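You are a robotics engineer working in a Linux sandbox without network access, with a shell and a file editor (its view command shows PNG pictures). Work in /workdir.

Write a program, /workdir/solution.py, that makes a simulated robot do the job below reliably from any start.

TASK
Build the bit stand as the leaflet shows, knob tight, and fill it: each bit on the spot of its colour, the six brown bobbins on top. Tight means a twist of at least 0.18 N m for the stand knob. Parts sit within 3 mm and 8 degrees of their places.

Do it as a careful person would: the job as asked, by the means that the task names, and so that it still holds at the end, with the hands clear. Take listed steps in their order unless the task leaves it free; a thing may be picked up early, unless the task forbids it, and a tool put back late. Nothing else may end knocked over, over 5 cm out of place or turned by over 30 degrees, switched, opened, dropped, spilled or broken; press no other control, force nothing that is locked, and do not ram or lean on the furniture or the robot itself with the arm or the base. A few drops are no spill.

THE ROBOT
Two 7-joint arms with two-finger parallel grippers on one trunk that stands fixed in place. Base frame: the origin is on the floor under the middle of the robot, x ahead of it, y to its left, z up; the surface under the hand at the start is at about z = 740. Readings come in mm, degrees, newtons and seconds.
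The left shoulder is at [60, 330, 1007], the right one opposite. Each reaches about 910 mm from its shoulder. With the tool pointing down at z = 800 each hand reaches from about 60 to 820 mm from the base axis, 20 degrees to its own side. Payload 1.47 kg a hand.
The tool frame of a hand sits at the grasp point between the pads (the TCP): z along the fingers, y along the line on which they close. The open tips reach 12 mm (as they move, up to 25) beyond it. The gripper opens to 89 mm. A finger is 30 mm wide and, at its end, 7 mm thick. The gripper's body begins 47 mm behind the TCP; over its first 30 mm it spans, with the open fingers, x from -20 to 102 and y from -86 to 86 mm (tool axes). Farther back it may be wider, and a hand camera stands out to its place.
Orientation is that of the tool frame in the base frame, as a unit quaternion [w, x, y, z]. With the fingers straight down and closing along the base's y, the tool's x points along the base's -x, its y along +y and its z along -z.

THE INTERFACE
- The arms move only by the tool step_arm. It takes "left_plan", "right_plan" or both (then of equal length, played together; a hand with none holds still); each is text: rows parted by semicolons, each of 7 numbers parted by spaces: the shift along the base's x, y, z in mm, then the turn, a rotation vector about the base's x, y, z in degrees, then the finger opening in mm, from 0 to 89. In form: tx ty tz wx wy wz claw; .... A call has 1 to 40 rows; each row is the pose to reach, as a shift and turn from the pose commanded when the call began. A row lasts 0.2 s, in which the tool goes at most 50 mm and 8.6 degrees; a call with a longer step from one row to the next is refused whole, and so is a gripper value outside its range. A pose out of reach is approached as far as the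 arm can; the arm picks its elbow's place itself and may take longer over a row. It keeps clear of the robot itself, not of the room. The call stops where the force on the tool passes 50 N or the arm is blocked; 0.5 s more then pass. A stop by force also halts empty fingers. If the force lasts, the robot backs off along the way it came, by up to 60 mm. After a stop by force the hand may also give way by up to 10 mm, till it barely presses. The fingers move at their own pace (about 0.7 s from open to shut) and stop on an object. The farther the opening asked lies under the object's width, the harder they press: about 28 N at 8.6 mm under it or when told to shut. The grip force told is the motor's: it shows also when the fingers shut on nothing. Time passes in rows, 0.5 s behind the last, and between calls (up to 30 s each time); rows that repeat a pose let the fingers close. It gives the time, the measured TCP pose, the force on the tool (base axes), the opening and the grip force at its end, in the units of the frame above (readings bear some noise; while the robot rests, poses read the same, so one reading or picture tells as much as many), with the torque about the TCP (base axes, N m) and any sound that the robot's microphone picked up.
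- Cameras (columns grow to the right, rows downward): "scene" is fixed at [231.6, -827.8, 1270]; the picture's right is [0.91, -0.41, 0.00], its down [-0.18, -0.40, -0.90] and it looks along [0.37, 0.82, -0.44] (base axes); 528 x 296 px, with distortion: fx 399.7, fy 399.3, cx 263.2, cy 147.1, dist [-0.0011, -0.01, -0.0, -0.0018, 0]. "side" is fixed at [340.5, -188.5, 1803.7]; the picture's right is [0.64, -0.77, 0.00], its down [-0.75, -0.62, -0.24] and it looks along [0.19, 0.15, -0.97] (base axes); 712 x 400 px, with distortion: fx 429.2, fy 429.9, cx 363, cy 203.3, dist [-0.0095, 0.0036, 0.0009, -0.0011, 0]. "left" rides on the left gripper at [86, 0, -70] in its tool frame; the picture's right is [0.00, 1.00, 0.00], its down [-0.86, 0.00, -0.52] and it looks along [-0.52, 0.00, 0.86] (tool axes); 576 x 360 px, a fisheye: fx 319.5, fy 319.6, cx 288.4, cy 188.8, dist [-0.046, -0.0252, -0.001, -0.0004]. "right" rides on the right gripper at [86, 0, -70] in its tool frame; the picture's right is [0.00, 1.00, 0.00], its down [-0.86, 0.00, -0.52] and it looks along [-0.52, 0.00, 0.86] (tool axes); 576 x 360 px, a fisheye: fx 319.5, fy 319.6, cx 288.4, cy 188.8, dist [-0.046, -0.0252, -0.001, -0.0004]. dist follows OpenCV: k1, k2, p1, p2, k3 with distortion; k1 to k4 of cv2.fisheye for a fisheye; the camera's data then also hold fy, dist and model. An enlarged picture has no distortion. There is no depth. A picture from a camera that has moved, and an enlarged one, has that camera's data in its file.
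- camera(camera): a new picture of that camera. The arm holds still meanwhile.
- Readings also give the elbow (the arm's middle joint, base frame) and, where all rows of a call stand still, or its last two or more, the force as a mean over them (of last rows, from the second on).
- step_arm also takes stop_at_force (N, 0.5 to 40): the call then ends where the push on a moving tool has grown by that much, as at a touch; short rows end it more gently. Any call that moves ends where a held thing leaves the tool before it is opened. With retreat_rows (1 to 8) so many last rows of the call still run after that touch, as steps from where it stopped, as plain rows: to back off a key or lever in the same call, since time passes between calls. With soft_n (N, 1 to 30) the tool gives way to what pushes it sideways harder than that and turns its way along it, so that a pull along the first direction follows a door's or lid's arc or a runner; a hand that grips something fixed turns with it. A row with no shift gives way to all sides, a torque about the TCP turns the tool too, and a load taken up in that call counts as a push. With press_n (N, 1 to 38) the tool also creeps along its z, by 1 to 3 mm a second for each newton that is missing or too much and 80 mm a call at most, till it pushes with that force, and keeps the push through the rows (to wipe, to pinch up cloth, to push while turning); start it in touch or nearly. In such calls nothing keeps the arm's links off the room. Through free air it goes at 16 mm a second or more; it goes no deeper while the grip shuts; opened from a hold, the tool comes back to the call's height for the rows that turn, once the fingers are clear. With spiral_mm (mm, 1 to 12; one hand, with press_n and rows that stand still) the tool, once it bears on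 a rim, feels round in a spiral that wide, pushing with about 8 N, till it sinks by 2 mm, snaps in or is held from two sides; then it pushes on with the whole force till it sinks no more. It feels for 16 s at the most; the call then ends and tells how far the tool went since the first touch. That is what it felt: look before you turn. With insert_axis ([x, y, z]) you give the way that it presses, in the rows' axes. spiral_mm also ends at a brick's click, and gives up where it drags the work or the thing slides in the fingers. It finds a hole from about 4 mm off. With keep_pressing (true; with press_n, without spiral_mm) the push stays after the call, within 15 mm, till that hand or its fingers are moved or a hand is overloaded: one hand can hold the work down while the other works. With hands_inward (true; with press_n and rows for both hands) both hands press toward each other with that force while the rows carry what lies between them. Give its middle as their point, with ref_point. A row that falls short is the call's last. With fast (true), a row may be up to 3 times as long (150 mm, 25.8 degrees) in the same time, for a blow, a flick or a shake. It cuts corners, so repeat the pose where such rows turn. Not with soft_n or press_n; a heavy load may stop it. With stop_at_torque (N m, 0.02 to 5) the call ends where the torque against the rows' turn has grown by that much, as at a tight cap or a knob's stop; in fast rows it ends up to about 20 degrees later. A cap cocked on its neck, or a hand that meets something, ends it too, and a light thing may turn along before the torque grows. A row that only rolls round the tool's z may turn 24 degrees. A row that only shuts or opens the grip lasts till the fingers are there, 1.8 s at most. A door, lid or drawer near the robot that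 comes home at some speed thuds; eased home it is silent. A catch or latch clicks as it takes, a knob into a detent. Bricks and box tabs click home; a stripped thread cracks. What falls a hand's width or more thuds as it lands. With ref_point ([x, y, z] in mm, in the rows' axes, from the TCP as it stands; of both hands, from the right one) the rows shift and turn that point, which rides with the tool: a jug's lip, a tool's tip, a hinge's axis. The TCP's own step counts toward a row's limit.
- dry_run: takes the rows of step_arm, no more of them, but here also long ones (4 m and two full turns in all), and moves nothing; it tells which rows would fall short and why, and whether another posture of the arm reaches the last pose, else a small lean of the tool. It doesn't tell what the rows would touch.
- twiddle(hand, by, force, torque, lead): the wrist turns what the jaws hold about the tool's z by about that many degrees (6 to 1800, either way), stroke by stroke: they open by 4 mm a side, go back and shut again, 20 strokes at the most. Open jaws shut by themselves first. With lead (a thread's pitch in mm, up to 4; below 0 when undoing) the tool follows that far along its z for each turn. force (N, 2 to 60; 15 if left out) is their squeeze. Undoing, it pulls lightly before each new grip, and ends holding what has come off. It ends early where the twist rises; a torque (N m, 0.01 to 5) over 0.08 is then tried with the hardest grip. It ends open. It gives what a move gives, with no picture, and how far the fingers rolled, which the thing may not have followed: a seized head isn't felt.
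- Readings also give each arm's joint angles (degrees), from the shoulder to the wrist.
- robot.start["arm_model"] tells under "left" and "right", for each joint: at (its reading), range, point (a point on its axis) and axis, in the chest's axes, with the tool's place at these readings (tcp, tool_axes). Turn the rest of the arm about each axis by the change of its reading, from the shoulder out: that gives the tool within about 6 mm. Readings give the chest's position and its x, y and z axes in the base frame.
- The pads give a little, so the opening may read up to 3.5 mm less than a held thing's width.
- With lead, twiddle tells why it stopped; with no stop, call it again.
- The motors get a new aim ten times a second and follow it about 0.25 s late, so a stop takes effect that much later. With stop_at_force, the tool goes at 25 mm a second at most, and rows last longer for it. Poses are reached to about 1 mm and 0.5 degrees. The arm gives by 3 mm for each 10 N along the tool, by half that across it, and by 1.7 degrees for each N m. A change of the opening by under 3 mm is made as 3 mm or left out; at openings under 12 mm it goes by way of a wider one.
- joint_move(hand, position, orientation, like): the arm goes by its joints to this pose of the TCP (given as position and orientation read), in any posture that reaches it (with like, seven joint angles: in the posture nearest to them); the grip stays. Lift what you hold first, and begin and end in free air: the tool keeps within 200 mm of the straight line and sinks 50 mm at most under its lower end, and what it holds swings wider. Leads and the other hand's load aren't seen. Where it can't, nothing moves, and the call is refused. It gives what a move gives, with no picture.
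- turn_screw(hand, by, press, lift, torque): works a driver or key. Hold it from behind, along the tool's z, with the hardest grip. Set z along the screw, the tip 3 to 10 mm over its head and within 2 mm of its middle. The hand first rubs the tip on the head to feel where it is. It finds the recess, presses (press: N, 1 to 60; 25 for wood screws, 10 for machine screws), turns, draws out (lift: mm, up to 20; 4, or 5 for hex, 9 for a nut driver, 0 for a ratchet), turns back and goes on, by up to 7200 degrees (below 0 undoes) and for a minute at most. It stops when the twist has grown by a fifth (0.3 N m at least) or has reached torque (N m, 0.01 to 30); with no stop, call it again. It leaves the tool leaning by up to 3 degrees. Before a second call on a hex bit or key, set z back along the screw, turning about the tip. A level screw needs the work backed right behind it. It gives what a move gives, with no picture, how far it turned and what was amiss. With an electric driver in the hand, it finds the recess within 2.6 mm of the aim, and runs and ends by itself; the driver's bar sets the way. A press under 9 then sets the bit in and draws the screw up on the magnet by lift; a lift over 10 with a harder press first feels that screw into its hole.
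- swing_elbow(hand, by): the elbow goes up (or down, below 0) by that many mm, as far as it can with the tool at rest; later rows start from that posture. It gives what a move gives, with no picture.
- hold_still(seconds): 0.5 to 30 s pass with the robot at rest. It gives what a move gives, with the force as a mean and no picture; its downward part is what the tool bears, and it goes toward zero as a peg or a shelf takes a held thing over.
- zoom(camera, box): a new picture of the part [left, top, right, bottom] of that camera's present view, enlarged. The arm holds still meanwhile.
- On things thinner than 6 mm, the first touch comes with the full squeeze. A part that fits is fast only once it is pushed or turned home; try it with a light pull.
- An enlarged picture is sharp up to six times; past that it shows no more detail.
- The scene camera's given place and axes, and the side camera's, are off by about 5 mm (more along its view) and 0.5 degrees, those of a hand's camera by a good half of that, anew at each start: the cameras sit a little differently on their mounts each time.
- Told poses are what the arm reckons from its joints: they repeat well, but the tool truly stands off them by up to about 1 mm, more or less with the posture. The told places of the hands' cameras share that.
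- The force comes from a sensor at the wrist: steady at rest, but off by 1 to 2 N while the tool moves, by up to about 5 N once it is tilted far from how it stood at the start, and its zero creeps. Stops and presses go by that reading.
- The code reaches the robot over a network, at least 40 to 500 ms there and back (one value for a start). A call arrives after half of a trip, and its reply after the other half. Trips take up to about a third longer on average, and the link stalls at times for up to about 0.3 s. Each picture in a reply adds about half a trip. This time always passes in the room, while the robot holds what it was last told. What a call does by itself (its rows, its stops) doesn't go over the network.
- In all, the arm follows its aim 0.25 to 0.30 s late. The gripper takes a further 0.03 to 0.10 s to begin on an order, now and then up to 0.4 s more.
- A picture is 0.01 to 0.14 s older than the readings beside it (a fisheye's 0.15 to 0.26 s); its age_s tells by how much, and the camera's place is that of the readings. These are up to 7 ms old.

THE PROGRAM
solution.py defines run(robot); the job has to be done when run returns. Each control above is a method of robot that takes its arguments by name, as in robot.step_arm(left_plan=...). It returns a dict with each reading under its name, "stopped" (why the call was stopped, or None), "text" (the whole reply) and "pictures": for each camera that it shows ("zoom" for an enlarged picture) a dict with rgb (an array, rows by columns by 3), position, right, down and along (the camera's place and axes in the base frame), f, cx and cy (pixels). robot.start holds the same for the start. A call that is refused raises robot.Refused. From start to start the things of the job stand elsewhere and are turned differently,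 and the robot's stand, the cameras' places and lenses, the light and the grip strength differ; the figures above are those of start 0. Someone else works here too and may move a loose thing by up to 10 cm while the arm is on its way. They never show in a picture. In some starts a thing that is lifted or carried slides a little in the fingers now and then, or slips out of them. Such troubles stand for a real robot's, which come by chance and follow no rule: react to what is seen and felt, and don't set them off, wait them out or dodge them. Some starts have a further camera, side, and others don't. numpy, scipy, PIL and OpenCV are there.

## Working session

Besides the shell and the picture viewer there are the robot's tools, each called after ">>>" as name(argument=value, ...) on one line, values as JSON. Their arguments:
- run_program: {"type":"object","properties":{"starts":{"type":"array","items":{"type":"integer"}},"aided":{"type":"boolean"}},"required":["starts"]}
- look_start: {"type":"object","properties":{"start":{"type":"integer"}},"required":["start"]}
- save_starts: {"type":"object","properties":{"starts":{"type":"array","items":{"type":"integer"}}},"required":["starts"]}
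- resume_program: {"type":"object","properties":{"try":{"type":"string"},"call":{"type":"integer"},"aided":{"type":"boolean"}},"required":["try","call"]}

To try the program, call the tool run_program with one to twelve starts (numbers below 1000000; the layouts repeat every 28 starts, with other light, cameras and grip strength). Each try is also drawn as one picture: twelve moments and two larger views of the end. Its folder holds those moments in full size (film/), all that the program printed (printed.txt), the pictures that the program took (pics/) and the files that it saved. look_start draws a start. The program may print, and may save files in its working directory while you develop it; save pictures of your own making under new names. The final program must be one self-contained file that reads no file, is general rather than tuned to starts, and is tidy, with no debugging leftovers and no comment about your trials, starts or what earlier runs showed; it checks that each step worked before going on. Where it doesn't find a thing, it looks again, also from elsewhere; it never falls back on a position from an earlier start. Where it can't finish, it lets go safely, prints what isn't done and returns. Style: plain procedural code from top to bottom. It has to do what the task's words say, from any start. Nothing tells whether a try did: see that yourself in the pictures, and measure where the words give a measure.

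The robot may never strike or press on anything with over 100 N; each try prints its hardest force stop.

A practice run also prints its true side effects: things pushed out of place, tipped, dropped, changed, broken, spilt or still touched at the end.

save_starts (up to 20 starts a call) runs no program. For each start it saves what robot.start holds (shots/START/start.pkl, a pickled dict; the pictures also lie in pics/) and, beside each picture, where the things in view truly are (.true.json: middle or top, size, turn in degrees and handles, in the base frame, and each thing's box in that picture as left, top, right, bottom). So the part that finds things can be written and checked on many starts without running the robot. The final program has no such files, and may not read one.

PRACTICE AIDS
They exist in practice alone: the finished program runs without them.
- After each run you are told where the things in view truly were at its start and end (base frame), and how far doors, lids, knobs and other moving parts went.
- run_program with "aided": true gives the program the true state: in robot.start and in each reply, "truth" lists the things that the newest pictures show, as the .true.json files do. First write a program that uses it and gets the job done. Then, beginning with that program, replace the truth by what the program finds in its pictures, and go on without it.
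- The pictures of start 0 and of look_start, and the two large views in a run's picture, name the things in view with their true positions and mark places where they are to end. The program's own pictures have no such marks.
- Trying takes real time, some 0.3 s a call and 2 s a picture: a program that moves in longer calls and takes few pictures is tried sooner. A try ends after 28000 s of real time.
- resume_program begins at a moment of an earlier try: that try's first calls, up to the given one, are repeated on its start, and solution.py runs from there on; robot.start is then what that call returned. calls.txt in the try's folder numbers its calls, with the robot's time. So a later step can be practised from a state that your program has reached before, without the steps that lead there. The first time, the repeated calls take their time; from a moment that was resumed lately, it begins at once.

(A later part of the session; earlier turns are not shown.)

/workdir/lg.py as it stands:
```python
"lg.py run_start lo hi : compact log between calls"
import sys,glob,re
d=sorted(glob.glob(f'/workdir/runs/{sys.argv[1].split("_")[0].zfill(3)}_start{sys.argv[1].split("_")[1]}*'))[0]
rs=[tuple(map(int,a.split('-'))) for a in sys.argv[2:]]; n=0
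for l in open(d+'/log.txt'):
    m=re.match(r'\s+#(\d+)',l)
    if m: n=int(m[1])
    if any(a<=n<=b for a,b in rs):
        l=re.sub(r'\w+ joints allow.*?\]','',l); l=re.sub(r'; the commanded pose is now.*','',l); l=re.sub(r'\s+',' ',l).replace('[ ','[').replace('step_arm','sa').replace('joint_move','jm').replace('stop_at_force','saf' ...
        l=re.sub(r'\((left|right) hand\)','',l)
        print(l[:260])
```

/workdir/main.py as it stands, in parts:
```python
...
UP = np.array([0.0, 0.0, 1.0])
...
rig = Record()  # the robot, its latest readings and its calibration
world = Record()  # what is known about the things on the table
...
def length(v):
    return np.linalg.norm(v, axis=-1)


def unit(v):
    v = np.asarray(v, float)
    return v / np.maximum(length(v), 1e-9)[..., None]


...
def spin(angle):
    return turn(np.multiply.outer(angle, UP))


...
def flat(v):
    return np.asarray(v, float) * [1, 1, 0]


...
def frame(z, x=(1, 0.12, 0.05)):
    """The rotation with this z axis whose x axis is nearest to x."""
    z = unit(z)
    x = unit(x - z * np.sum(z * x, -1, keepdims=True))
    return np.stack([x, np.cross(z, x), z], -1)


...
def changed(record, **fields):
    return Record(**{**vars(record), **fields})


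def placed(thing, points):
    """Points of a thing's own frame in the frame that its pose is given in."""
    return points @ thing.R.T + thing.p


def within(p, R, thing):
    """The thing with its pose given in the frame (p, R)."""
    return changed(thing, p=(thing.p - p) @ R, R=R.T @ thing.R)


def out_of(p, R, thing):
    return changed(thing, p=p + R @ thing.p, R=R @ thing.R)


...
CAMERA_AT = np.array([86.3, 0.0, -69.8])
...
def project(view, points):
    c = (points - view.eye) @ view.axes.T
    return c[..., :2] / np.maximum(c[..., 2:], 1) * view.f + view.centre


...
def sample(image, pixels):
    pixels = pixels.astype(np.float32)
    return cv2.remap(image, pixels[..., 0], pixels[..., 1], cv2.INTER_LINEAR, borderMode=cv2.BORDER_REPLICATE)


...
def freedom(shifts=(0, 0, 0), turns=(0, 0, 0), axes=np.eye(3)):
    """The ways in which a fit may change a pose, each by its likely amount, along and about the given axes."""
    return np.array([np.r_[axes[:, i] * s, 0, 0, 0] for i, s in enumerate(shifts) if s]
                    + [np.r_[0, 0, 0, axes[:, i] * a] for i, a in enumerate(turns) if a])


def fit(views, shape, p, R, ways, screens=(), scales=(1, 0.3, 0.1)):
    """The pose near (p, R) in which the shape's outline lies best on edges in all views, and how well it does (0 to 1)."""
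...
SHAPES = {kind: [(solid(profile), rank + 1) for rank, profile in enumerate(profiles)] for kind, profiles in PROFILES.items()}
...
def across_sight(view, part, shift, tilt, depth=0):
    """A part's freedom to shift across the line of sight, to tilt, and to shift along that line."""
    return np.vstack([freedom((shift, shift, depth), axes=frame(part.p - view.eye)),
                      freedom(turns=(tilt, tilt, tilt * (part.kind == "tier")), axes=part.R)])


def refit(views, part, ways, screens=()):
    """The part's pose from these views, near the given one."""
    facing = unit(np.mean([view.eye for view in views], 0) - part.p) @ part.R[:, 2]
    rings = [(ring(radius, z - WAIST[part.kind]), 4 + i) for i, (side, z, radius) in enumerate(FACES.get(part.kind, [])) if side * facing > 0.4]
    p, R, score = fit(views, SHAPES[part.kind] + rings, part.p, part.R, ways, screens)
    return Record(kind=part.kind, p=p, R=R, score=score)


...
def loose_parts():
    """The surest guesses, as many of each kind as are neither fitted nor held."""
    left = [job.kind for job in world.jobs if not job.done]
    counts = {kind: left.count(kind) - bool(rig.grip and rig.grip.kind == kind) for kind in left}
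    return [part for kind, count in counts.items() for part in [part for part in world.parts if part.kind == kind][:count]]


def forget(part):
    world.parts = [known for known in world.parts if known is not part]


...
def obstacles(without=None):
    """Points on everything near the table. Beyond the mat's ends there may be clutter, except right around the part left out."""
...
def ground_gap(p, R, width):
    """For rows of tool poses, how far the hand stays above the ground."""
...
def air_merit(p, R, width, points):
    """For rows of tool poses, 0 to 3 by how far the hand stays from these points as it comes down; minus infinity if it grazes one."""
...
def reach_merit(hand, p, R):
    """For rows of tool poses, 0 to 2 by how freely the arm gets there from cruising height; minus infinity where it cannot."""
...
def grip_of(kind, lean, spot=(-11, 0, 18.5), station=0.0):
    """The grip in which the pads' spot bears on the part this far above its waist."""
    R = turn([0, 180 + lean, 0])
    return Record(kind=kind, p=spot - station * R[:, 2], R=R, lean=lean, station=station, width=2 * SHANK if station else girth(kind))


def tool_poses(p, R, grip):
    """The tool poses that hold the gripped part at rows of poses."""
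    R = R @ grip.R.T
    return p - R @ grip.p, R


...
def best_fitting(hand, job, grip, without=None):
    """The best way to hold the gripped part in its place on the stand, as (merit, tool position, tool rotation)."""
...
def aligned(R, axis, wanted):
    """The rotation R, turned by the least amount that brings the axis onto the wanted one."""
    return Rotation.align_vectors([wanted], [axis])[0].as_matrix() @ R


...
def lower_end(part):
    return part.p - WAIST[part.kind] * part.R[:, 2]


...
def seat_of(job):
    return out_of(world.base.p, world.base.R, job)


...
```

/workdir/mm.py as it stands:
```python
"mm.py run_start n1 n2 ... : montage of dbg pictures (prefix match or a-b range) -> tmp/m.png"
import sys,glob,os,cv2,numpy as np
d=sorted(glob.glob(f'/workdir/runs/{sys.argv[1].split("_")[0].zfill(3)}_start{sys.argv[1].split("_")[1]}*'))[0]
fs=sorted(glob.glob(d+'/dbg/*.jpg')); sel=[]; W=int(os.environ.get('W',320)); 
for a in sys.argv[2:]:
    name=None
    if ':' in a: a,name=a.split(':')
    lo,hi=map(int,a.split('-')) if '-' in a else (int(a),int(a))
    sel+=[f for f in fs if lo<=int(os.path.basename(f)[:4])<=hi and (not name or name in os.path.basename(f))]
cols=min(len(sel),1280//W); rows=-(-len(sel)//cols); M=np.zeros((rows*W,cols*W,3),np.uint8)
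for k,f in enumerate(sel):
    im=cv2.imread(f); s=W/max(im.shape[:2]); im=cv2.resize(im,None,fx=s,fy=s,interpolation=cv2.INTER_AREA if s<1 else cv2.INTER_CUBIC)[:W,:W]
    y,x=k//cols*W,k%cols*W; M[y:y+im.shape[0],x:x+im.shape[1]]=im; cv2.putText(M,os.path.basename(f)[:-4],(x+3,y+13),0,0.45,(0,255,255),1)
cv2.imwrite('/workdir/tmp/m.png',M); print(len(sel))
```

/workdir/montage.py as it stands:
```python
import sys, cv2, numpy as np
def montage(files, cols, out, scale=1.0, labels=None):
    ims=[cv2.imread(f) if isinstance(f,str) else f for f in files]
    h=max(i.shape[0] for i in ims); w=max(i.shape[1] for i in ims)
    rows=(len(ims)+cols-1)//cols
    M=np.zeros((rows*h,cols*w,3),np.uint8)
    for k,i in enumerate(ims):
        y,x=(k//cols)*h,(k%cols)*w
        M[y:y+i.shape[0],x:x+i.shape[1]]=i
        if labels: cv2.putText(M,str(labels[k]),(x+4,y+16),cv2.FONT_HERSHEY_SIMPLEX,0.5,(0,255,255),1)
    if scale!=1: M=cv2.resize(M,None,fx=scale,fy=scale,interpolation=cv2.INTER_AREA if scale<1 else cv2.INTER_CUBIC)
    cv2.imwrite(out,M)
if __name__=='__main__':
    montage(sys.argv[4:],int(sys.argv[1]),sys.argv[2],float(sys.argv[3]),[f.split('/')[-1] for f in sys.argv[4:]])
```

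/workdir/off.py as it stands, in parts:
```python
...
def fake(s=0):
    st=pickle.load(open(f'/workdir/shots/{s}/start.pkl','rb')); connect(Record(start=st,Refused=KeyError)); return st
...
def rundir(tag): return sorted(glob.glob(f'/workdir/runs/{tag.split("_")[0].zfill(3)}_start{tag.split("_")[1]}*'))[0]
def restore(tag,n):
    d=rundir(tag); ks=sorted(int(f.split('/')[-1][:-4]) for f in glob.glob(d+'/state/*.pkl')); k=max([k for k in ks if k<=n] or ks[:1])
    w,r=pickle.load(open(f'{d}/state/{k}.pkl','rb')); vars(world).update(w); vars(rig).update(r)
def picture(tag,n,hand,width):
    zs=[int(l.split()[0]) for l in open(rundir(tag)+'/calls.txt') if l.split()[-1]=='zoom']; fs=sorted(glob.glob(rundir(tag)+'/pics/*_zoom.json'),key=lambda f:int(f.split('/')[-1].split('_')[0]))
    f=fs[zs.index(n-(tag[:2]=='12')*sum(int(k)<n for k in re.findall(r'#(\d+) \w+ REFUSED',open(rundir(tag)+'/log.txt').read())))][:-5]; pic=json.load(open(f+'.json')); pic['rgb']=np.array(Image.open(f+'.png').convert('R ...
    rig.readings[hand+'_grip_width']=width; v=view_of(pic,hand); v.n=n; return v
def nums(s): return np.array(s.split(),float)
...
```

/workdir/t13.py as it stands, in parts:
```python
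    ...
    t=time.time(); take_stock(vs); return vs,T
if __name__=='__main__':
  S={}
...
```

View /workdir/tmp/m.png

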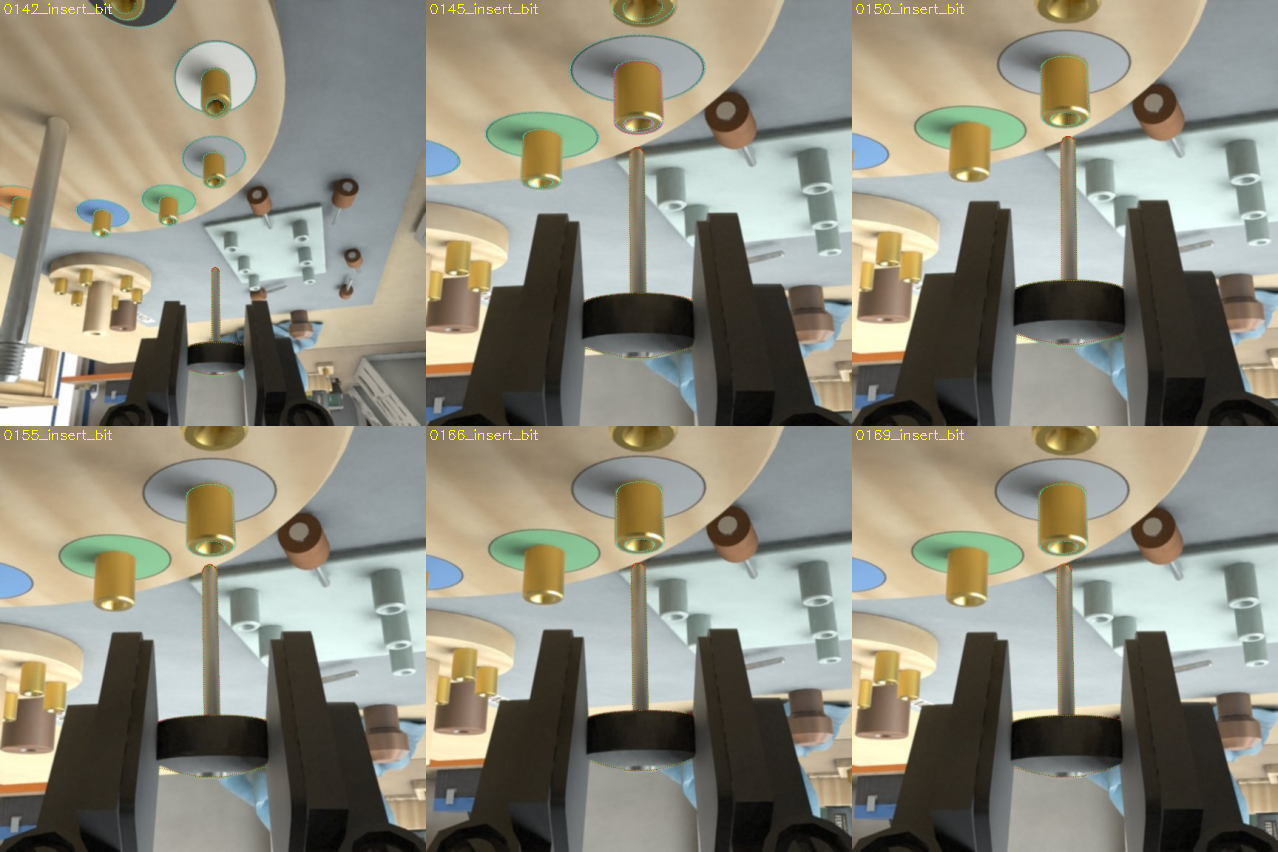

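```bash
cd /workdir; python lg.py 15_2 591-630 | grep -v 'jm' | cut -c1-170; W=320 python mm.py 15_2 600-630; python lg.py 15_2 410-460 | grep -v 'jm' | cut -c1-200
```

```text
 #591 sa r6 t1101 p[667.5 -24.2 975.6] w16.6 g0.0 F[0.1 0. -0.3] M-0.02 J[11 48 9 51 30 84 82] 
=== white bit call 591 t1101 real 1424 cpu 69 
 stock 0.9s white77@746,209,756/0.0 
 plan_fitting 0.3s <kind=white p=[746.47 209.12 756.11] R=[-0.47 0.88 0. ] score=0.77> [[left], [left, <kind=white p=[-11. 0. 18.5] R=[-0.42 0. -0.91] lean=25 station=0.0
 #599 sa l3 t1116 p[706.1 257.6 980.5] w18.7 g0.0 F[-0.5 -0.1 0.6] M0.03 J[-2 15 7 110 30 24 -27] 
 #601 sa l6 {'saf': 5} t1126 p[740.9 220. 806. ] w18.7 g0.1 F[-0.7 0.1 0.5] M0.09 J[-15 49 14 90 81 49 -132] 
 fit hover_over n[603] d[-0.23 0.95 0.25] t[0.15 0.08 0.43] s0.77 
 fit hover_over n[603] d[-0. 0.01 0.03] t[-0.01 -0. -0. ] s0.77 
 #604 sa l1 t1129 p[740.5 219.8 805.7] w18.7 g0.1 F[-0.8 -0.2 0.2] M0.11 J[-15 49 14 91 82 48 -133] 
 #605 sa l12 {'saf': 3} t1132 p[740.4 220.2 775.2] w18.7 g0.1 F[-0.7 0. 0.6] M0.09 J[-15 53 14 89 83 48 -136] 
 #606 sa l3 t1134 p[740.2 220.1 775. ] w11.5 g28.3 F[-0.6 0. 0.8] M0.07 J[-15 53 14 89 83 48 -136] 
 #607 sa l2 t1135 p[740.1 220.5 824. ] w11.5 g28.0 F[-0.7 -0.2 0.7] M0.09 J[-15 47 14 92 81 48 -131] 
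 fit check_grip n[609] d[-0.1 -0.8 -0.16] t[-1.01 -0.52 3.66] s0.48 
 fit check_grip n[609] d[0.11 -0.5 -1.99] t[8.54 4.54 2.08] s0.52 
 fit check_grip n[609] d[1.21 -2.61 -8.46] t[11.01 5.83 2.13] s0.57 
 grip <kind=white p=[-18.53 0.19 24.73] R=[-0.21 0.04 -0.98] lean=25 station=0.00 hand=left> 
 #610 sa l6 t1138 p[740.1 220.6 975.3] w11.5 g27.8 F[-0.4 0.5 0.9] M0.02 J[-15 31 14 93 74 53 -114] 
 #613 sa l6 {'saf': 5} t1147 p[661.4 -37.6 876.8] w11.5 g27.8 F[-0.5 0.3 0.7] M0.0 J[33 45 1 70 -10 55 -149] 
 fit check_grip n[615] d[0.02 0.03 0.09] t[0.12 0.15 0. ] s0.59 
 fit check_grip n[615] d[-2.08 0.2 1.4 ] t[0.4 1.98 0. ] s0.65 
 grip <kind=white p=[-18.57 0.22 24.64] R=[-0.22 0.03 -0.98] lean=25 station=0.00 hand=left> 
 fit sight_stand n[615] d[1.17 -0.99 0.03] t[0. 0. 0.17] s0.80 
 #616 sa l1 {'saf': 4} t1151 p[662.6 -37.9 840.6] w11.5 g27.4 F[-0.5 0.4 0.8] M-0.02 J[33 47 1 72 -10 51 -148] 
 fit check_grip n[618] d[-0.03 -0.07 -0.01] t[0.43 0.31 0. ] s0.62 
 fit check_grip n[618] d[-3. 0.08 1.8 ] t[1.03 2.8 -0.01] s0.67 
 grip <kind=white p=[-18.55 0.15 24.64] R=[-0.22 0.03 -0.97] lean=25 station=0.00 hand=left> 
 fit sight_stand n[615, 618] d[-0.09 0.12 0.03] t[0. 0. -0.03] s0.76 
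 fit insert_bit n[618] d[0.02 0.09 0.02] t[0. 0. 0.] s0.72 
 #619 sa l1 t1153 p[663.4 -38.4 839.8] w11.5 g28.0 F[-0.6 0.3 0.4] M-0.02 J[33 47 1 72 -10 51 -148] 
 #620 sa l10 {'saf': 9} t1156 p[663.9 -38.5 819.8] w11.5 g27.8 F[-0.4 0.3 0.9] M-0.01 J[33 49 1 72 -10 49 -148] 
 #621 sa l3 t1157 p[663.9 -38.5 819.8] w19.1 g0.0 F[-0.2 0.1 0.8] M0.0 J[33 49 1 72 -10 49 -148] 
 #622 sa l1 t1158 p[663.4 -38.5 845.2] w19.1 g0.0 F[-0.1 0.1 1. ] M-0.01 J[32 47 1 71 -10 52 -148] 
 #625 sa l6 t1162 p[662.7 -38.4 974. ] w19.1 g0.1 F[-0.5 0. 0.5] M0.0 J[32 43 3 58 -10 70 -150] 
white bit: the white bit is not in its place 
Traceback (most recent call last): 
 File "/workdir/main.py", line 1754, in do_step 
 work_on(job) 
 ~~~~~~~^^^^^ 
 File "/workdir/trial.py", line 56, in work_on 
 return w0(job) 
 File "/workdir/main.py", line 1734, in work_on 
 fit_part(job) 
 ~~~~~~~~^^^^^ 
 File "/workdir/main.py", line 1673, in fit_part 
 raise Surprise(f"the {job.name} is not in its place") 
main.Surprise: the white bit is not in its place 
 
During handling of the above exception, another exception occurred: 
 
Traceback (most recent call last): 
 File "/workdir/trial.py", line 69, in run 
 try: (MAIN[0] or M.run)(robot) 
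 ~~~~~~~~~~~~~~~~~~^^^^^^^ 
 File "/workdir/main.py", line 1768, in run 
 if not do_step([job for job in world.jobs if job.step == step]): 
 ~~~~~~~^^^^^^^^^^^^^^^^^^^^^^^^^^^^^^^^^^^^^^^^^^^^^^^^^ 
 File "/workdir/main.py", line 1759, in do_step 
 let_go() 
 ~~~~~~^^ 
 File "/workdir/trial.py", line 63, in let_go 
 if count[0]>=OPT.get('setbacks',12): raise Cut('too many setbacks') 
 ^^^^^^^^^^^^^^^^^^^^^^^^^^^^^^ 
dev.Cut: too many setbacks 
 
END calls 625 real 1499 cpu 71 
5
 #410 sa r6 t750 p[558.7 13.6 975. ] w27.4 g0.0 F[0.7 0.2 -0.4] M-0.09 J[49 40 -3 64 -30 92 -64] 
=== red bit call 410 t750 real 1000 cpu 53 
 stock 1.1s red85@584,320,759/-0.0 
 plan_fitting 0.3s <kind=red p=[583.81 319.97 759.24] R=[-0.11 0.99 -0.01] score=0.85> [[left, right], [left, <kind=red p=[-9. 0. 17.] R=[-0.57 0. -0.82] lean=35 station=0.00>, [582.85 328.79 776.31],
 #418 sa l3 t763 p[531.8 359.9 980.5] w25.2 g0.1 F[0. 0. 0.4] M-0.01 J[2 -18 -7 146 36 21 -35] 
 #420 sa l6 {'saf': 5} t773 p[583. 328.7 808.5] w25.2 g0.1 F[-0.4 -0.1 0.7] M0.05 J[-23 35 4 107 56 69 -139] 
 fit hover_over n[422] d[0.08 0.36 -1.67] t[-0.3 -0.03 0.11] s0.82 
 fit hover_over n[422] d[0. -0.02 -0.13] t[-0. -0. -0.01] s0.82 
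 #423 sa l1 t776 p[583.1 329.1 806.4] w25.2 g0.0 F[-0.2 0.1 0.9] M0.03 J[-24 36 4 107 56 69 -140] 
 #424 sa l12 {'saf': 3} t778 p[583.6 329.7 780.6] w25.2 g0.0 F[-0.2 0. 0.6] M0.03 J[-24 39 5 106 56 68 -141] STOP row 12 : touch; the commanded pose now lies on the row's line, as far along as the too
red bit: the fingers met something beside the red part 
 #425 sa l6 t780 p[583.3 329.4 974.8] w25.2 g0.1 F[-0.5 -0.2 0.9] M0.09 J[-25 18 5 104 52 82 -124] 
 #426 sa r3 t782 p[420.1 -499.4 1020.3] w88.9 g0.0 F[0.1 -0.2 -0.3] M0.0 J[-24 -35 -6 149 17 40 -41] 
 fit find_base n[430, 433] d[0.36 0.2 0. ] t[0. 0. 0.02] s0.67 
 fit find_base n[430, 433] d[0. -0. 0.] t[0. 0. 0.01] s0.79 
=== red bit call 433 t793 real 1049 cpu 56 
 #434 sa l3 t796 p[419.9 500.4 1019.8] w88.9 g0.1 F[-0.7 0.2 0.4] M-0.03 J[-24 -34 -6 149 18 40 -42] 
 stock 1.2s red80@584,320,759/-0.0 
 plan_fitting 0.3s <kind=red p=[583.95 319.92 759.23] R=[-0.11 0.99 -0. ] score=0.80> [[left, right], [left, <kind=red p=[-11. 0. 14.] R=[-0.57 0. -0.82] lean=35 station=0.00>, [583.37 325.12 776.25],
 #442 sa l3 t809 p[531.8 355.2 980.2] w24.8 g0.0 F[-0.3 -0.1 0.4] M0.01 J[3 -18 -8 146 34 20 -32] 
 #444 sa l6 {'saf': 5} t819 p[583.3 325.3 808.9] w24.8 g0.0 F[-0.4 -0.1 0.6] M0.05 J[-23 35 4 107 56 69 -139] 
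 fit hover_over n[446] d[-0.26 0.5 -1.2 ] t[-0.25 -0.03 0.13] s0.82 
 fit hover_over n[446] d[-0. -0.02 -0.1 ] t[-0.03 -0. 0.01] s0.81 
 #447 sa l1 t821 p[583.2 325.3 806.5] w24.8 g0.1 F[-0.5 0. 0.4] M0.07 J[-23 35 4 107 57 69 -139] 
 #448 sa l12 {'saf': 3} t824 p[583.3 326.1 779.1] w24.8 g0.0 F[-1.2 -0.2 0.9] M0.13 J[-23 39 5 106 57 67 -142] STOP row 12 : touch; the commanded pose now lies on the row's line, as far along as the t
 #449 sa l3 t826 p[583.3 326.2 779.3] w18.4 g28.1 F[-0.8 0.1 0.6] M0.08 J[-23 39 5 106 57 67 -142] 
 #450 sa l2 t827 p[582.3 326. 828.8] w18.4 g28.1 F[-0.6 -0.4 0.4] M0.07 J[-24 32 5 108 56 70 -138] 
 fit check_grip n[452] d[0.06 0.25 -0.05] t[-0.67 -0.07 0.29] s0.78 
 fit check_grip n[452] d[0.06 0.25 -0.05] t[-0.67 -0.07 0.29] s0.78 
 grip <kind=red p=[-14.42 -0.09 16.49] R=[-0.58 -0. -0.81] lean=35 station=0.00 hand=left> 
red bit: the red bit cannot be fitted as it is held 
 #453 sa l6 t831 p[583. 325.6 974.2] w18.4 g28.0 F[-0.3 -0.4 -0.1] M0.04 J[-25 18 4 105 53 81 -124] 
 #456 sa l6 {'saf': 5} t846 p[382.7 138.2 786.2] w18.4 g28.5 F[-0.4 0.1 0.9] M-0.07 J[55 22 0 131 -52 69 155] 
 #457 sa l9 {'saf': 2} t849 p[382.6 138.5 770.1] w18.4 g28.2 F[-0.4 0.2 1.4] M-0.08 J[55 25 0 131 -53 67 156] STOP row 9 : touch; the commanded pose now lies on the row's line, as far along as the too
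 #458 sa l3 t850 p[382.5 138.5 770.1] w25.2 g0.1 F[-0.5 0.1 0.9] M-0.07 J[55 25 0 131 -53 67 156] 
 #459 sa l6 t852 p[382.6 138.3 975.2] w25.2 g0.1 F[-0.2 0.2 0.5] M-0.05 J[56 -2 3 128 -45 88 135] 
=== red bit call 459 t852 real 1124 cpu 58 
 #460 sa l3 t854 p[382.5 138.1 975.3] w88.9 g0.1 F[-0.3 -0.1 0.5] M-0.05 J[56 -2 3 128 -46 88 135] 
```

View /workdir/tmp/m.png

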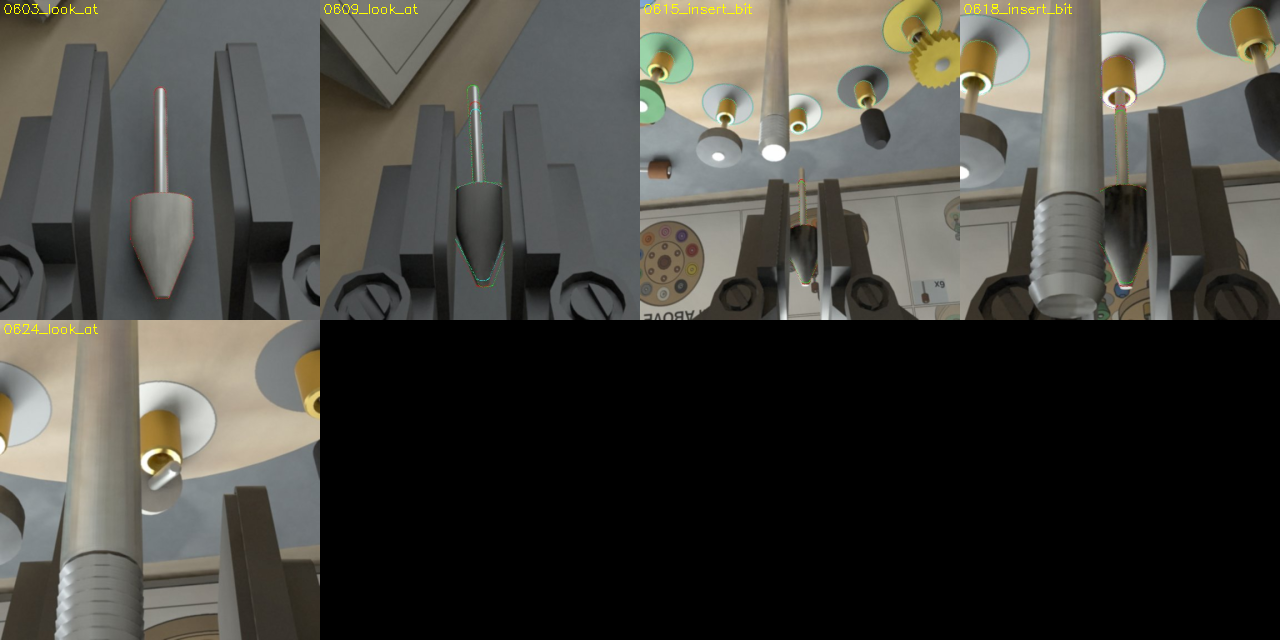

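```bash
cd /workdir; cat > t20.py <<'E'
from off import *
import sys
def picks(tag):
    out=[]; cur=None; hand=None
    for l in open(rundir(tag)+'/log.txt'):
        if l.startswith('==='): cur=None; call=int(l.split('call ')[1].split()[0])
        m=re.match(r'   plan_fitting \S+ <kind=(\w+) p=\[(.*?)\] R=\[(.*?)\]',l)
        if m: cur=Record(kind=m[1],p=nums(m[2]),ax=nums(m[3]),hover=None,tcp=None,looks=[],call=call,pushes=[]); out.append(cur)
        m=re.match(r'   #(\d+) step_arm ([lr])\d+ (.*?) t\d+ p\[(.*?)\] w(\S+) g(\S+)',l)
        if m and cur:
            hand={'l':'left','r':'right'}[m[2]]; w=float(m[5])
            if float(m[6])>15 and cur.tcp is None: cur.tcp=nums(m[4]); cur.w=w
            if "'stop_at_force': 9" in m[3]: cur.pushes.append((int(m[1]),nums(m[4]),'STOP' in l))
        m=re.match(r'      fit (\w+) n\[(\d+)\]',l)
        if m and cur:
            if m[1]=='hover_over': cur.hover=int(m[2]); cur.hand=hand; cur.w0=w
            if m[1]=='check_grip' and int(m[2]) not in cur.looks: cur.looks.append(int(m[2]))
    return [c for c in out if c.looks]
def squeezed(kind,part,view,w):
    sh=[]
    for pts,rank in SHAPES[kind]:
        t=(placed(part,pts)-view.tcp)@view.tool; t[:,1]=np.clip(t[:,1],-w/2,w/2)
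        sh.append(((view.tcp+t@view.tool.T-part.p)@part.R,rank))
    return sh
ep0=M.edge_profiles
def ep1(view,points,normals,reach):
    steps=np.arange(-reach-1,reach+1.01,0.5)
    line=project(view,points)[:,None]+steps[None,:,None]*normals[:,None]
    tangents=(normals[:,::-1]*[1,-1])[:,None]
    before,here,after=(np.exp(sample(view.image,line+k*tangents)) for k in (-1.5,0,1.5))
    level=here.mean(1,keepdims=True); before,here,after=before/level,here/level,after/level
    mean=(before+here+after)/3
    strength=np.maximum(length(mean[:,4:]-mean[:,:-4])/2-0.7*length(after-before)[:,2:-2]/3,0)
    return strength/(strength+0.04)
if __name__=='__main__':
  tag=sys.argv[1]; fake(int(tag.split('_')[1]))
  for c in picks(tag):
    restore(tag,c.call); v=picture(tag,c.hover,c.hand,c.w0); part=Record(kind=c.kind,p=c.p,R=frame(c.ax))
    side=frame(UP,c.ax)
    for t in (5,2): part=refit([v],part,np.vstack([freedom((t/2,t/2,0)),freedom(turns=(0,0,t))]))
    vs=[picture(tag,n,c.hand,c.w) for n in c.looks[:3]]
    held=within(c.tcp,vs[0].tool,part); held.p[1]=0
    ray=unit(lower_end(held)-CAMERA_AT); o=f'{c.kind:7s} w{c.w} size{vs[-1].image.shape[0]} f{vs[-1].f:.0f} '
    for name,clip,ep,depth in (('pin',1,ep0,0),('raw',0,ep0,2),('clip',1,ep0,2),('lin',1,ep1,2)):
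        M.edge_profiles=ep; o+=f'| {name} '
        for v in vs:
            g=out_of(v.tcp,v.tool,held)
            for k in range(2):
                p,R,s=fit([v],squeezed(c.kind,g,v,c.w) if clip else SHAPES[c.kind],g.p,g.R,across_sight(v,g,1.5/(1+k),4/(1+k),depth)); g=changed(g,p=p,R=R)
            h=within(v.tcp,v.tool,g); o+=f'{(lower_end(h)-lower_end(held))@ray:+.1f}/{s*100:.0f} '
    M.edge_profiles=ep0
    print(o,[int(s) for _,_,s in c.pushes])
E
python t20.py 15_2
```

```text
grey    w21.6 size576 f1003 | pin -0.0/71 | raw -1.1/74 | clip -1.1/74 | lin -1.1/73  []
grey    w21.2 size576 f1018 | pin -0.3/72 | raw +0.6/74 | clip +0.6/74 | lin +0.5/72  []
grey    w21.2 size576 f937 | pin -0.2/76 +0.2/85 -0.1/83 | raw -1.4/80 +0.7/87 -0.5/83 | clip -1.4/80 +0.7/87 -0.4/83 | lin -1.7/78 +0.3/86 -0.7/82  [1, 1, 1, 0]
green   w18.7 size576 f949 | pin +1.1/74 +1.2/76 +1.1/81 | raw +1.2/74 +1.2/76 +1.1/81 | clip +1.2/74 +1.1/76 +1.0/81 | lin +1.2/75 +1.1/75 +1.0/81  [0]
blue    w15.5 size576 f966 | pin +1.6/76 +0.6/73 +0.8/70 | raw +3.0/83 +2.9/76 +1.9/75 | clip +3.0/83 +2.8/76 +1.9/75 | lin +2.7/82 +2.4/76 +1.7/75  [0]
orange  w12.2 size576 f988 | pin -0.5/76 | raw -0.1/76 | clip -0.1/76 | lin -0.5/76  []
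orange  w12.2 size576 f968 | pin -0.8/83 -0.4/84 -0.4/86 | raw -0.5/83 -0.0/84 -0.1/86 | clip -0.5/83 -0.1/84 -0.1/86 | lin -0.9/83 -0.4/84 -0.3/86  [0]
pink    w3.2 size576 f865 | pin +0.7/30 | raw +0.6/83 | clip -0.0/32 | lin +0.1/36  []
pink    w15.5 size576 f895 | pin -0.2/69 +0.6/77 +0.5/69 | raw +0.5/70 -0.2/77 -1.3/75 | clip +0.6/70 -0.2/77 -1.3/75 | lin +0.5/70 -0.6/78 -1.4/75  [1, 0]
purple  w21.2 size576 f859 | pin -0.2/82 -0.1/85 -0.0/85 | raw -0.4/83 -0.3/85 -0.9/86 | clip -0.4/83 -0.3/85 -0.9/85 | lin -0.4/82 -0.4/86 -0.8/85  [0]
red     w18.4 size576 f1020 | pin -1.0/74 | raw +0.2/78 | clip +0.2/78 | lin +0.4/77  []
red     w18.4 size576 f945 | pin -0.6/72 -0.5/84 -0.2/79 | raw +1.0/80 +1.5/87 +0.9/85 | clip +1.0/79 +1.6/87 +0.9/84 | lin +0.9/78 +1.1/88 +0.7/83  [0]
yellow  w20.5 size576 f983 | pin -0.6/71 | raw +0.4/74 | clip +0.4/74 | lin +0.3/74  []
yellow  w20.2 size576 f959 | pin -0.7/74 -0.9/87 -0.6/75 | raw +1.0/81 +1.6/90 +0.9/79 | clip +1.0/81 +1.7/90 +0.9/80 | lin +0.8/80 +1.2/90 +0.8/79  [0]
black   w11.5 size576 f882 | pin +0.8/81 -0.2/75 +0.9/82 | raw +1.5/82 +1.9/79 +1.5/82 | clip +1.4/82 +1.8/79 +1.4/83 | lin +1.2/81 +1.2/79 +1.1/82  [0]
white   w11.5 size576 f1042 | pin -0.1/55 -0.4/67 -0.8/69 | raw +7.3/54 +2.8/67 +3.0/69 | clip +7.8/60 +2.4/70 +2.4/72 | lin +8.0/59 +0.0/68 +2.2/72  [0]
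```

```bash
cd /workdir; grep -B1 "cannot be fitted" runs/015_start2/log.txt | grep grip; cat > t21.py <<'E'
from off import *
fake(2)
def why(n,kind,p,ax,hand):
    restore('15_2',n); job=[j for j in world.jobs if j.kind==kind][0]; part=[q for q in loose_parts() if q.kind==kind][0]
    g=grip_of(kind,np.degrees(np.arcsin(-ax[0]))); g.p=np.array(p); 
    for gg in (g,changed(g,R=aligned(g.R,g.R[:,2],unit(ax)))):
      seat=seat_of(job); A=np.arange(0,360,10); P,R=tool_poses(seat.p,seat.R@spin(A),gg)
      r=reach_merit(hand,P,R); a=air_merit(P,R,g.width,obstacles(part)); gap=ground_gap(P,R,g.width)
      print(kind,'ok',[(int(x),round(float(u),1),round(float(w),1)) for x,u,w in zip(A,r,a) if u+w>-9],'reach',A[r>-9],'air',A[a>-9],'gap',gap.min().round(1))
    forget(part); rig.grip=changed(gg,hand=hand); print('   ',best_fitting(hand,job,rig.grip)[0], [(q.kind,q.p.round()) for q in loose_parts() if length(flat(q.p-seat.p))<130]); rig.grip=None
why(67,'grey',[-11.7,-0.06,12.44],[-0.55,0,-0.83],'left')
why(92,'grey',[-8.08,0.21,16.75],[-0.51,0.01,-0.86],'left')
why(433,'red',[-14.42,-0.09,16.49],[-0.58,0,-0.81],'left')
E
python t21.py
```

```text
      grip <kind=grey p=[-11.7   -0.06  12.44] R=[-0.55  0.   -0.83] lean=35 station=0.00 hand=left>
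      grip <kind=grey p=[-8.08  0.21 16.75] R=[-0.51  0.01 -0.86] lean=30 station=0.00 hand=left>
      grip <kind=red p=[-14.42  -0.09  16.49] R=[-0.58 -0.   -0.81] lean=35 station=0.00 hand=left>
      grip <kind=yellow p=[-9.95 -0.11 14.44] R=[-0.57 -0.01 -0.82] lean=35 station=0.00 hand=left>
grey ok [(40, 1.8, 3.0), (250, 1.4, 3.0)] reach [  0  10  20  30  40 250 260 270 280 290 300 310 340 350] air [ 40  50  60  70  80  90 100 110 120 130 140 220 230 240 250] gap 11.6
grey ok [(40, 1.8, 3.0), (250, 1.4, 3.0)] reach [  0  10  20  30  40 250 260 270 280 290 300 310 340 350] air [ 40  50  60  70  80  90 100 110 120 130 140 220 230 240 250] gap 11.6
    4.755864042619038 [('orange', array([755., -27., 757.])), ('brown', array([ 734., -149.,  756.])), ('brown', array([ 683., -140.,  756.]))]
grey ok [(40, 1.7, 2.8), (250, 1.4, 2.2)] reach [  0  10  20  30  40 250 260 270 280 290 300 310 340 350] air [ 40  50  60  70  80  90 100 110 120 130 140 150 210 220 230 240 250] gap 17.9
grey ok [(40, 1.6, 2.8), (250, 1.5, 2.2)] reach [  0  10  20  30  40 250 260 270 280 290 300 310 340 350] air [ 40  50  60  70  80  90 100 110 120 130 140 150 210 220 230 240 250] gap 17.7
    4.410347705145485 [('orange', array([755., -27., 757.])), ('brown', array([ 734., -149.,  756.])), ('brown', array([ 683., -140.,  756.]))]
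red ok [(220, 1.7, 3.0), (230, 2.0, 3.0), (240, 2.0, 3.0), (250, 2.0, 3.0), (260, 2.0, 3.0), (270, 2.0, 3.0), (280, 2.0, 3.0), (290, 2.0, 3.0), (300, 1.9, 3.0), (310, 1.2, 2.4)] reach [  0  10  20  30  40  50  60  70  80 220 230 240 250 260 270 280 290 300 310 350] air [180 190 200 210 220 230 240 250 260 270 280 290 300 310 320] gap 13.8
red ok [(220, 1.7, 3.0), (230, 2.0, 3.0), (240, 2.0, 3.0), (250, 2.0, 3.0), (260, 2.0, 3.0), (270, 2.0, 3.0), (280, 2.0, 3.0), (290, 2.0, 3.0), (300, 1.9, 3.0), (310, 1.2, 2.4)] reach [  0  10  20  30  40  50  60  70  80 220 230 240 250 260 270 280 290 300 310 350] air [180 190 200 210 220 230 240 250 260 270 280 290 300 310 320] gap 13.8
    5.0 []
```

```bash
cd /workdir; cat > t21.py <<'E'
from off import *
fake(2)
def why(n,kind,p,ax,hand):
    restore('15_2',n); job=[j for j in world.jobs if j.kind==kind][0]; part=[q for q in loose_parts() if q.kind==kind][0]; forget(part)
    g=grip_of(kind,np.degrees(np.arcsin(-ax[0]))); g.p=np.array(p); g.R=aligned(g.R,g.R[:,2],unit(ax))
    for roll in (0,2,4,6,8,90,93):
      gg=changed(g,R=g.R@spin(roll),hand=hand); rig.grip=gg
      seat=seat_of(job); A=np.arange(0,360,10); P,R=tool_poses(seat.p,seat.R@spin(A),gg)
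      r=reach_merit(hand,P,R); a=air_merit(P,R,g.width,obstacles(part))
      print(kind,roll,'ok',[int(x) for x,u,w in zip(A,r,a) if u+w>-9],best_fitting(hand,job,rig.grip)[0])
why(92,'grey',[-8.08,0.21,16.75],[-0.51,0.01,-0.86],'left')
why(433,'red',[-14.42,-0.09,16.49],[-0.58,0,-0.81],'left')
E
python t21.py; python lg.py 15_2 500-512 | cut -c1-200
```

```text
grey 0 ok [40, 250] 4.410347705145485
grey 2 ok [40] 3.9451977113349104
grey 4 ok [40] 3.288249192846326
grey 6 ok [] -inf
grey 8 ok [50, 260] 4.360694264088382
grey 90 ok [130, 340] 4.410347705145471
grey 93 ok [130] 3.634756265382819
red 0 ok [220, 230, 240, 250, 260, 270, 280, 290, 300, 310] 5.0
red 2 ok [220, 230, 240, 250, 260, 270, 280, 290, 300, 310, 320] 5.0
red 4 ok [220, 230, 240, 250, 260, 270, 280, 290, 300, 310, 320] 5.0
red 6 ok [230, 240, 250, 260, 270, 280, 290, 300, 310, 320] 5.0
red 8 ok [230, 240, 250, 260, 270, 280, 290, 300, 310, 320] 5.0
red 90 ok [0, 10, 20, 30, 40, 310, 320, 330, 340, 350] 5.0
red 93 ok [0, 10, 20, 30, 40, 50, 310, 320, 330, 340, 350] 5.0
 #502 sa l3 t930 p[658.6 267.1 980.4] w26.6 g0.1 F[-0.5 -0.1 0.5] M0.03 J[-2 7 7 120 35 22 -31] 
 #503 jm l t934 p[688.8 206.7 975.3] w26.6 g0.1 F[-0.5 0.2 0.6] M-0.06 J[23 15 -6 112 -79 32 105] 
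 #504 sa l6 {'saf': 5} t942 p[689.4 206.5 806.9] w26.6 g0.1 F[-1. 0.1 0.4] M-0.07 J[24 34 -8 109 -103 31 136] 
 fit hover_over n[506] d[-0.75 0.02 0.15] t[0.28 -0.62 -0.22] s0.73 
 fit hover_over n[506] d[-0.01 0.01 0.03] t[0.01 -0.01 -0.01] s0.73 
 #507 sa l1 t944 p[688.7 206.2 807.7] w26.6 g0.0 F[-0.9 -0.1 0.4] M-0.05 J[25 34 -8 110 -104 32 138] 
 #508 sa l12 {'saf': 3} t947 p[688.8 206.8 775.7] w26.6 g0.0 F[-0.8 0.2 0.6] M-0.07 J[25 39 -8 108 -108 33 142] 
 #509 sa l3 t948 p[688.8 206.9 775.7] w20.5 g28.2 F[-0.6 0.4 0.5] M-0.08 J[25 39 -8 108 -108 33 142] 
 #510 sa l2 t950 p[688.4 207.1 825.3] w20.5 g27.5 F[-1.1 0.3 0.6] M-0.1 J[24 32 -8 110 -102 32 135] 
 fit check_grip n[512] d[0.31 0.26 -1. ] t[0.13 -0.27 -0.59] s0.74 
 fit check_grip n[512] d[0.31 0.27 -1.03] t[0.13 -0.28 -0.6 ] s0.74 
 grip <kind=yellow p=[-9.95 -0.11 14.44] R=[-0.57 -0.01 -0.82] lean=35 station=0.00 hand=left> 
yellow bit: the yellow bit cannot be fitted as it is held 
```

```bash
cd /workdir; f=$(ls runs/015_start2/pics/*zoom.json | head -40 | tail -1); cat $f; echo; python - <<'E'
from off import *
fake(2); v=picture('15_2',452,'left',18.4); print(np.round(v.tool.T@v.tool-np.eye(3),5)*1e4)
E
python - <<'E'
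import cv2,numpy as np
ims=[cv2.imread(f'/workdir/shots/{s}/pics/000_scene.png') for s in (0,2,5,7)] if False else None
E
ls shots/2 shots/2/pics; ls runs/015_start2/film
```

```text
{"position": [711.6, 44.0, 838.9], "right": [0.9552, -0.2955, 0.0094], "down": [-0.1206, -0.3606, 0.9249], "along": [-0.27, -0.8847, -0.3801], "f": 934.3, "cx": 289.1, "cy": 190.1, "age_s": 0.221}
[[-1.4 -0.6  0. ]
 [-0.6 -0.3 -0.7]
 [ 0.  -0.7 -1.2]]
shots/2:
pics
start.pkl

shots/2/pics:
000_left.json
000_left.png
000_left.true.json
000_right.json
000_right.png
000_right.true.json
000_scene.json
000_scene.png
000_scene.true.json
000_side.json
000_side.png
000_side.true.json
00_0s.png
01_37s.png
02_75s.png
03_134s.png
04_192s.png
05_272s.png
06_377s.png
07_528s.png
08_725s.png
09_852s.png
10_1000s.png
11_1162s.png
```

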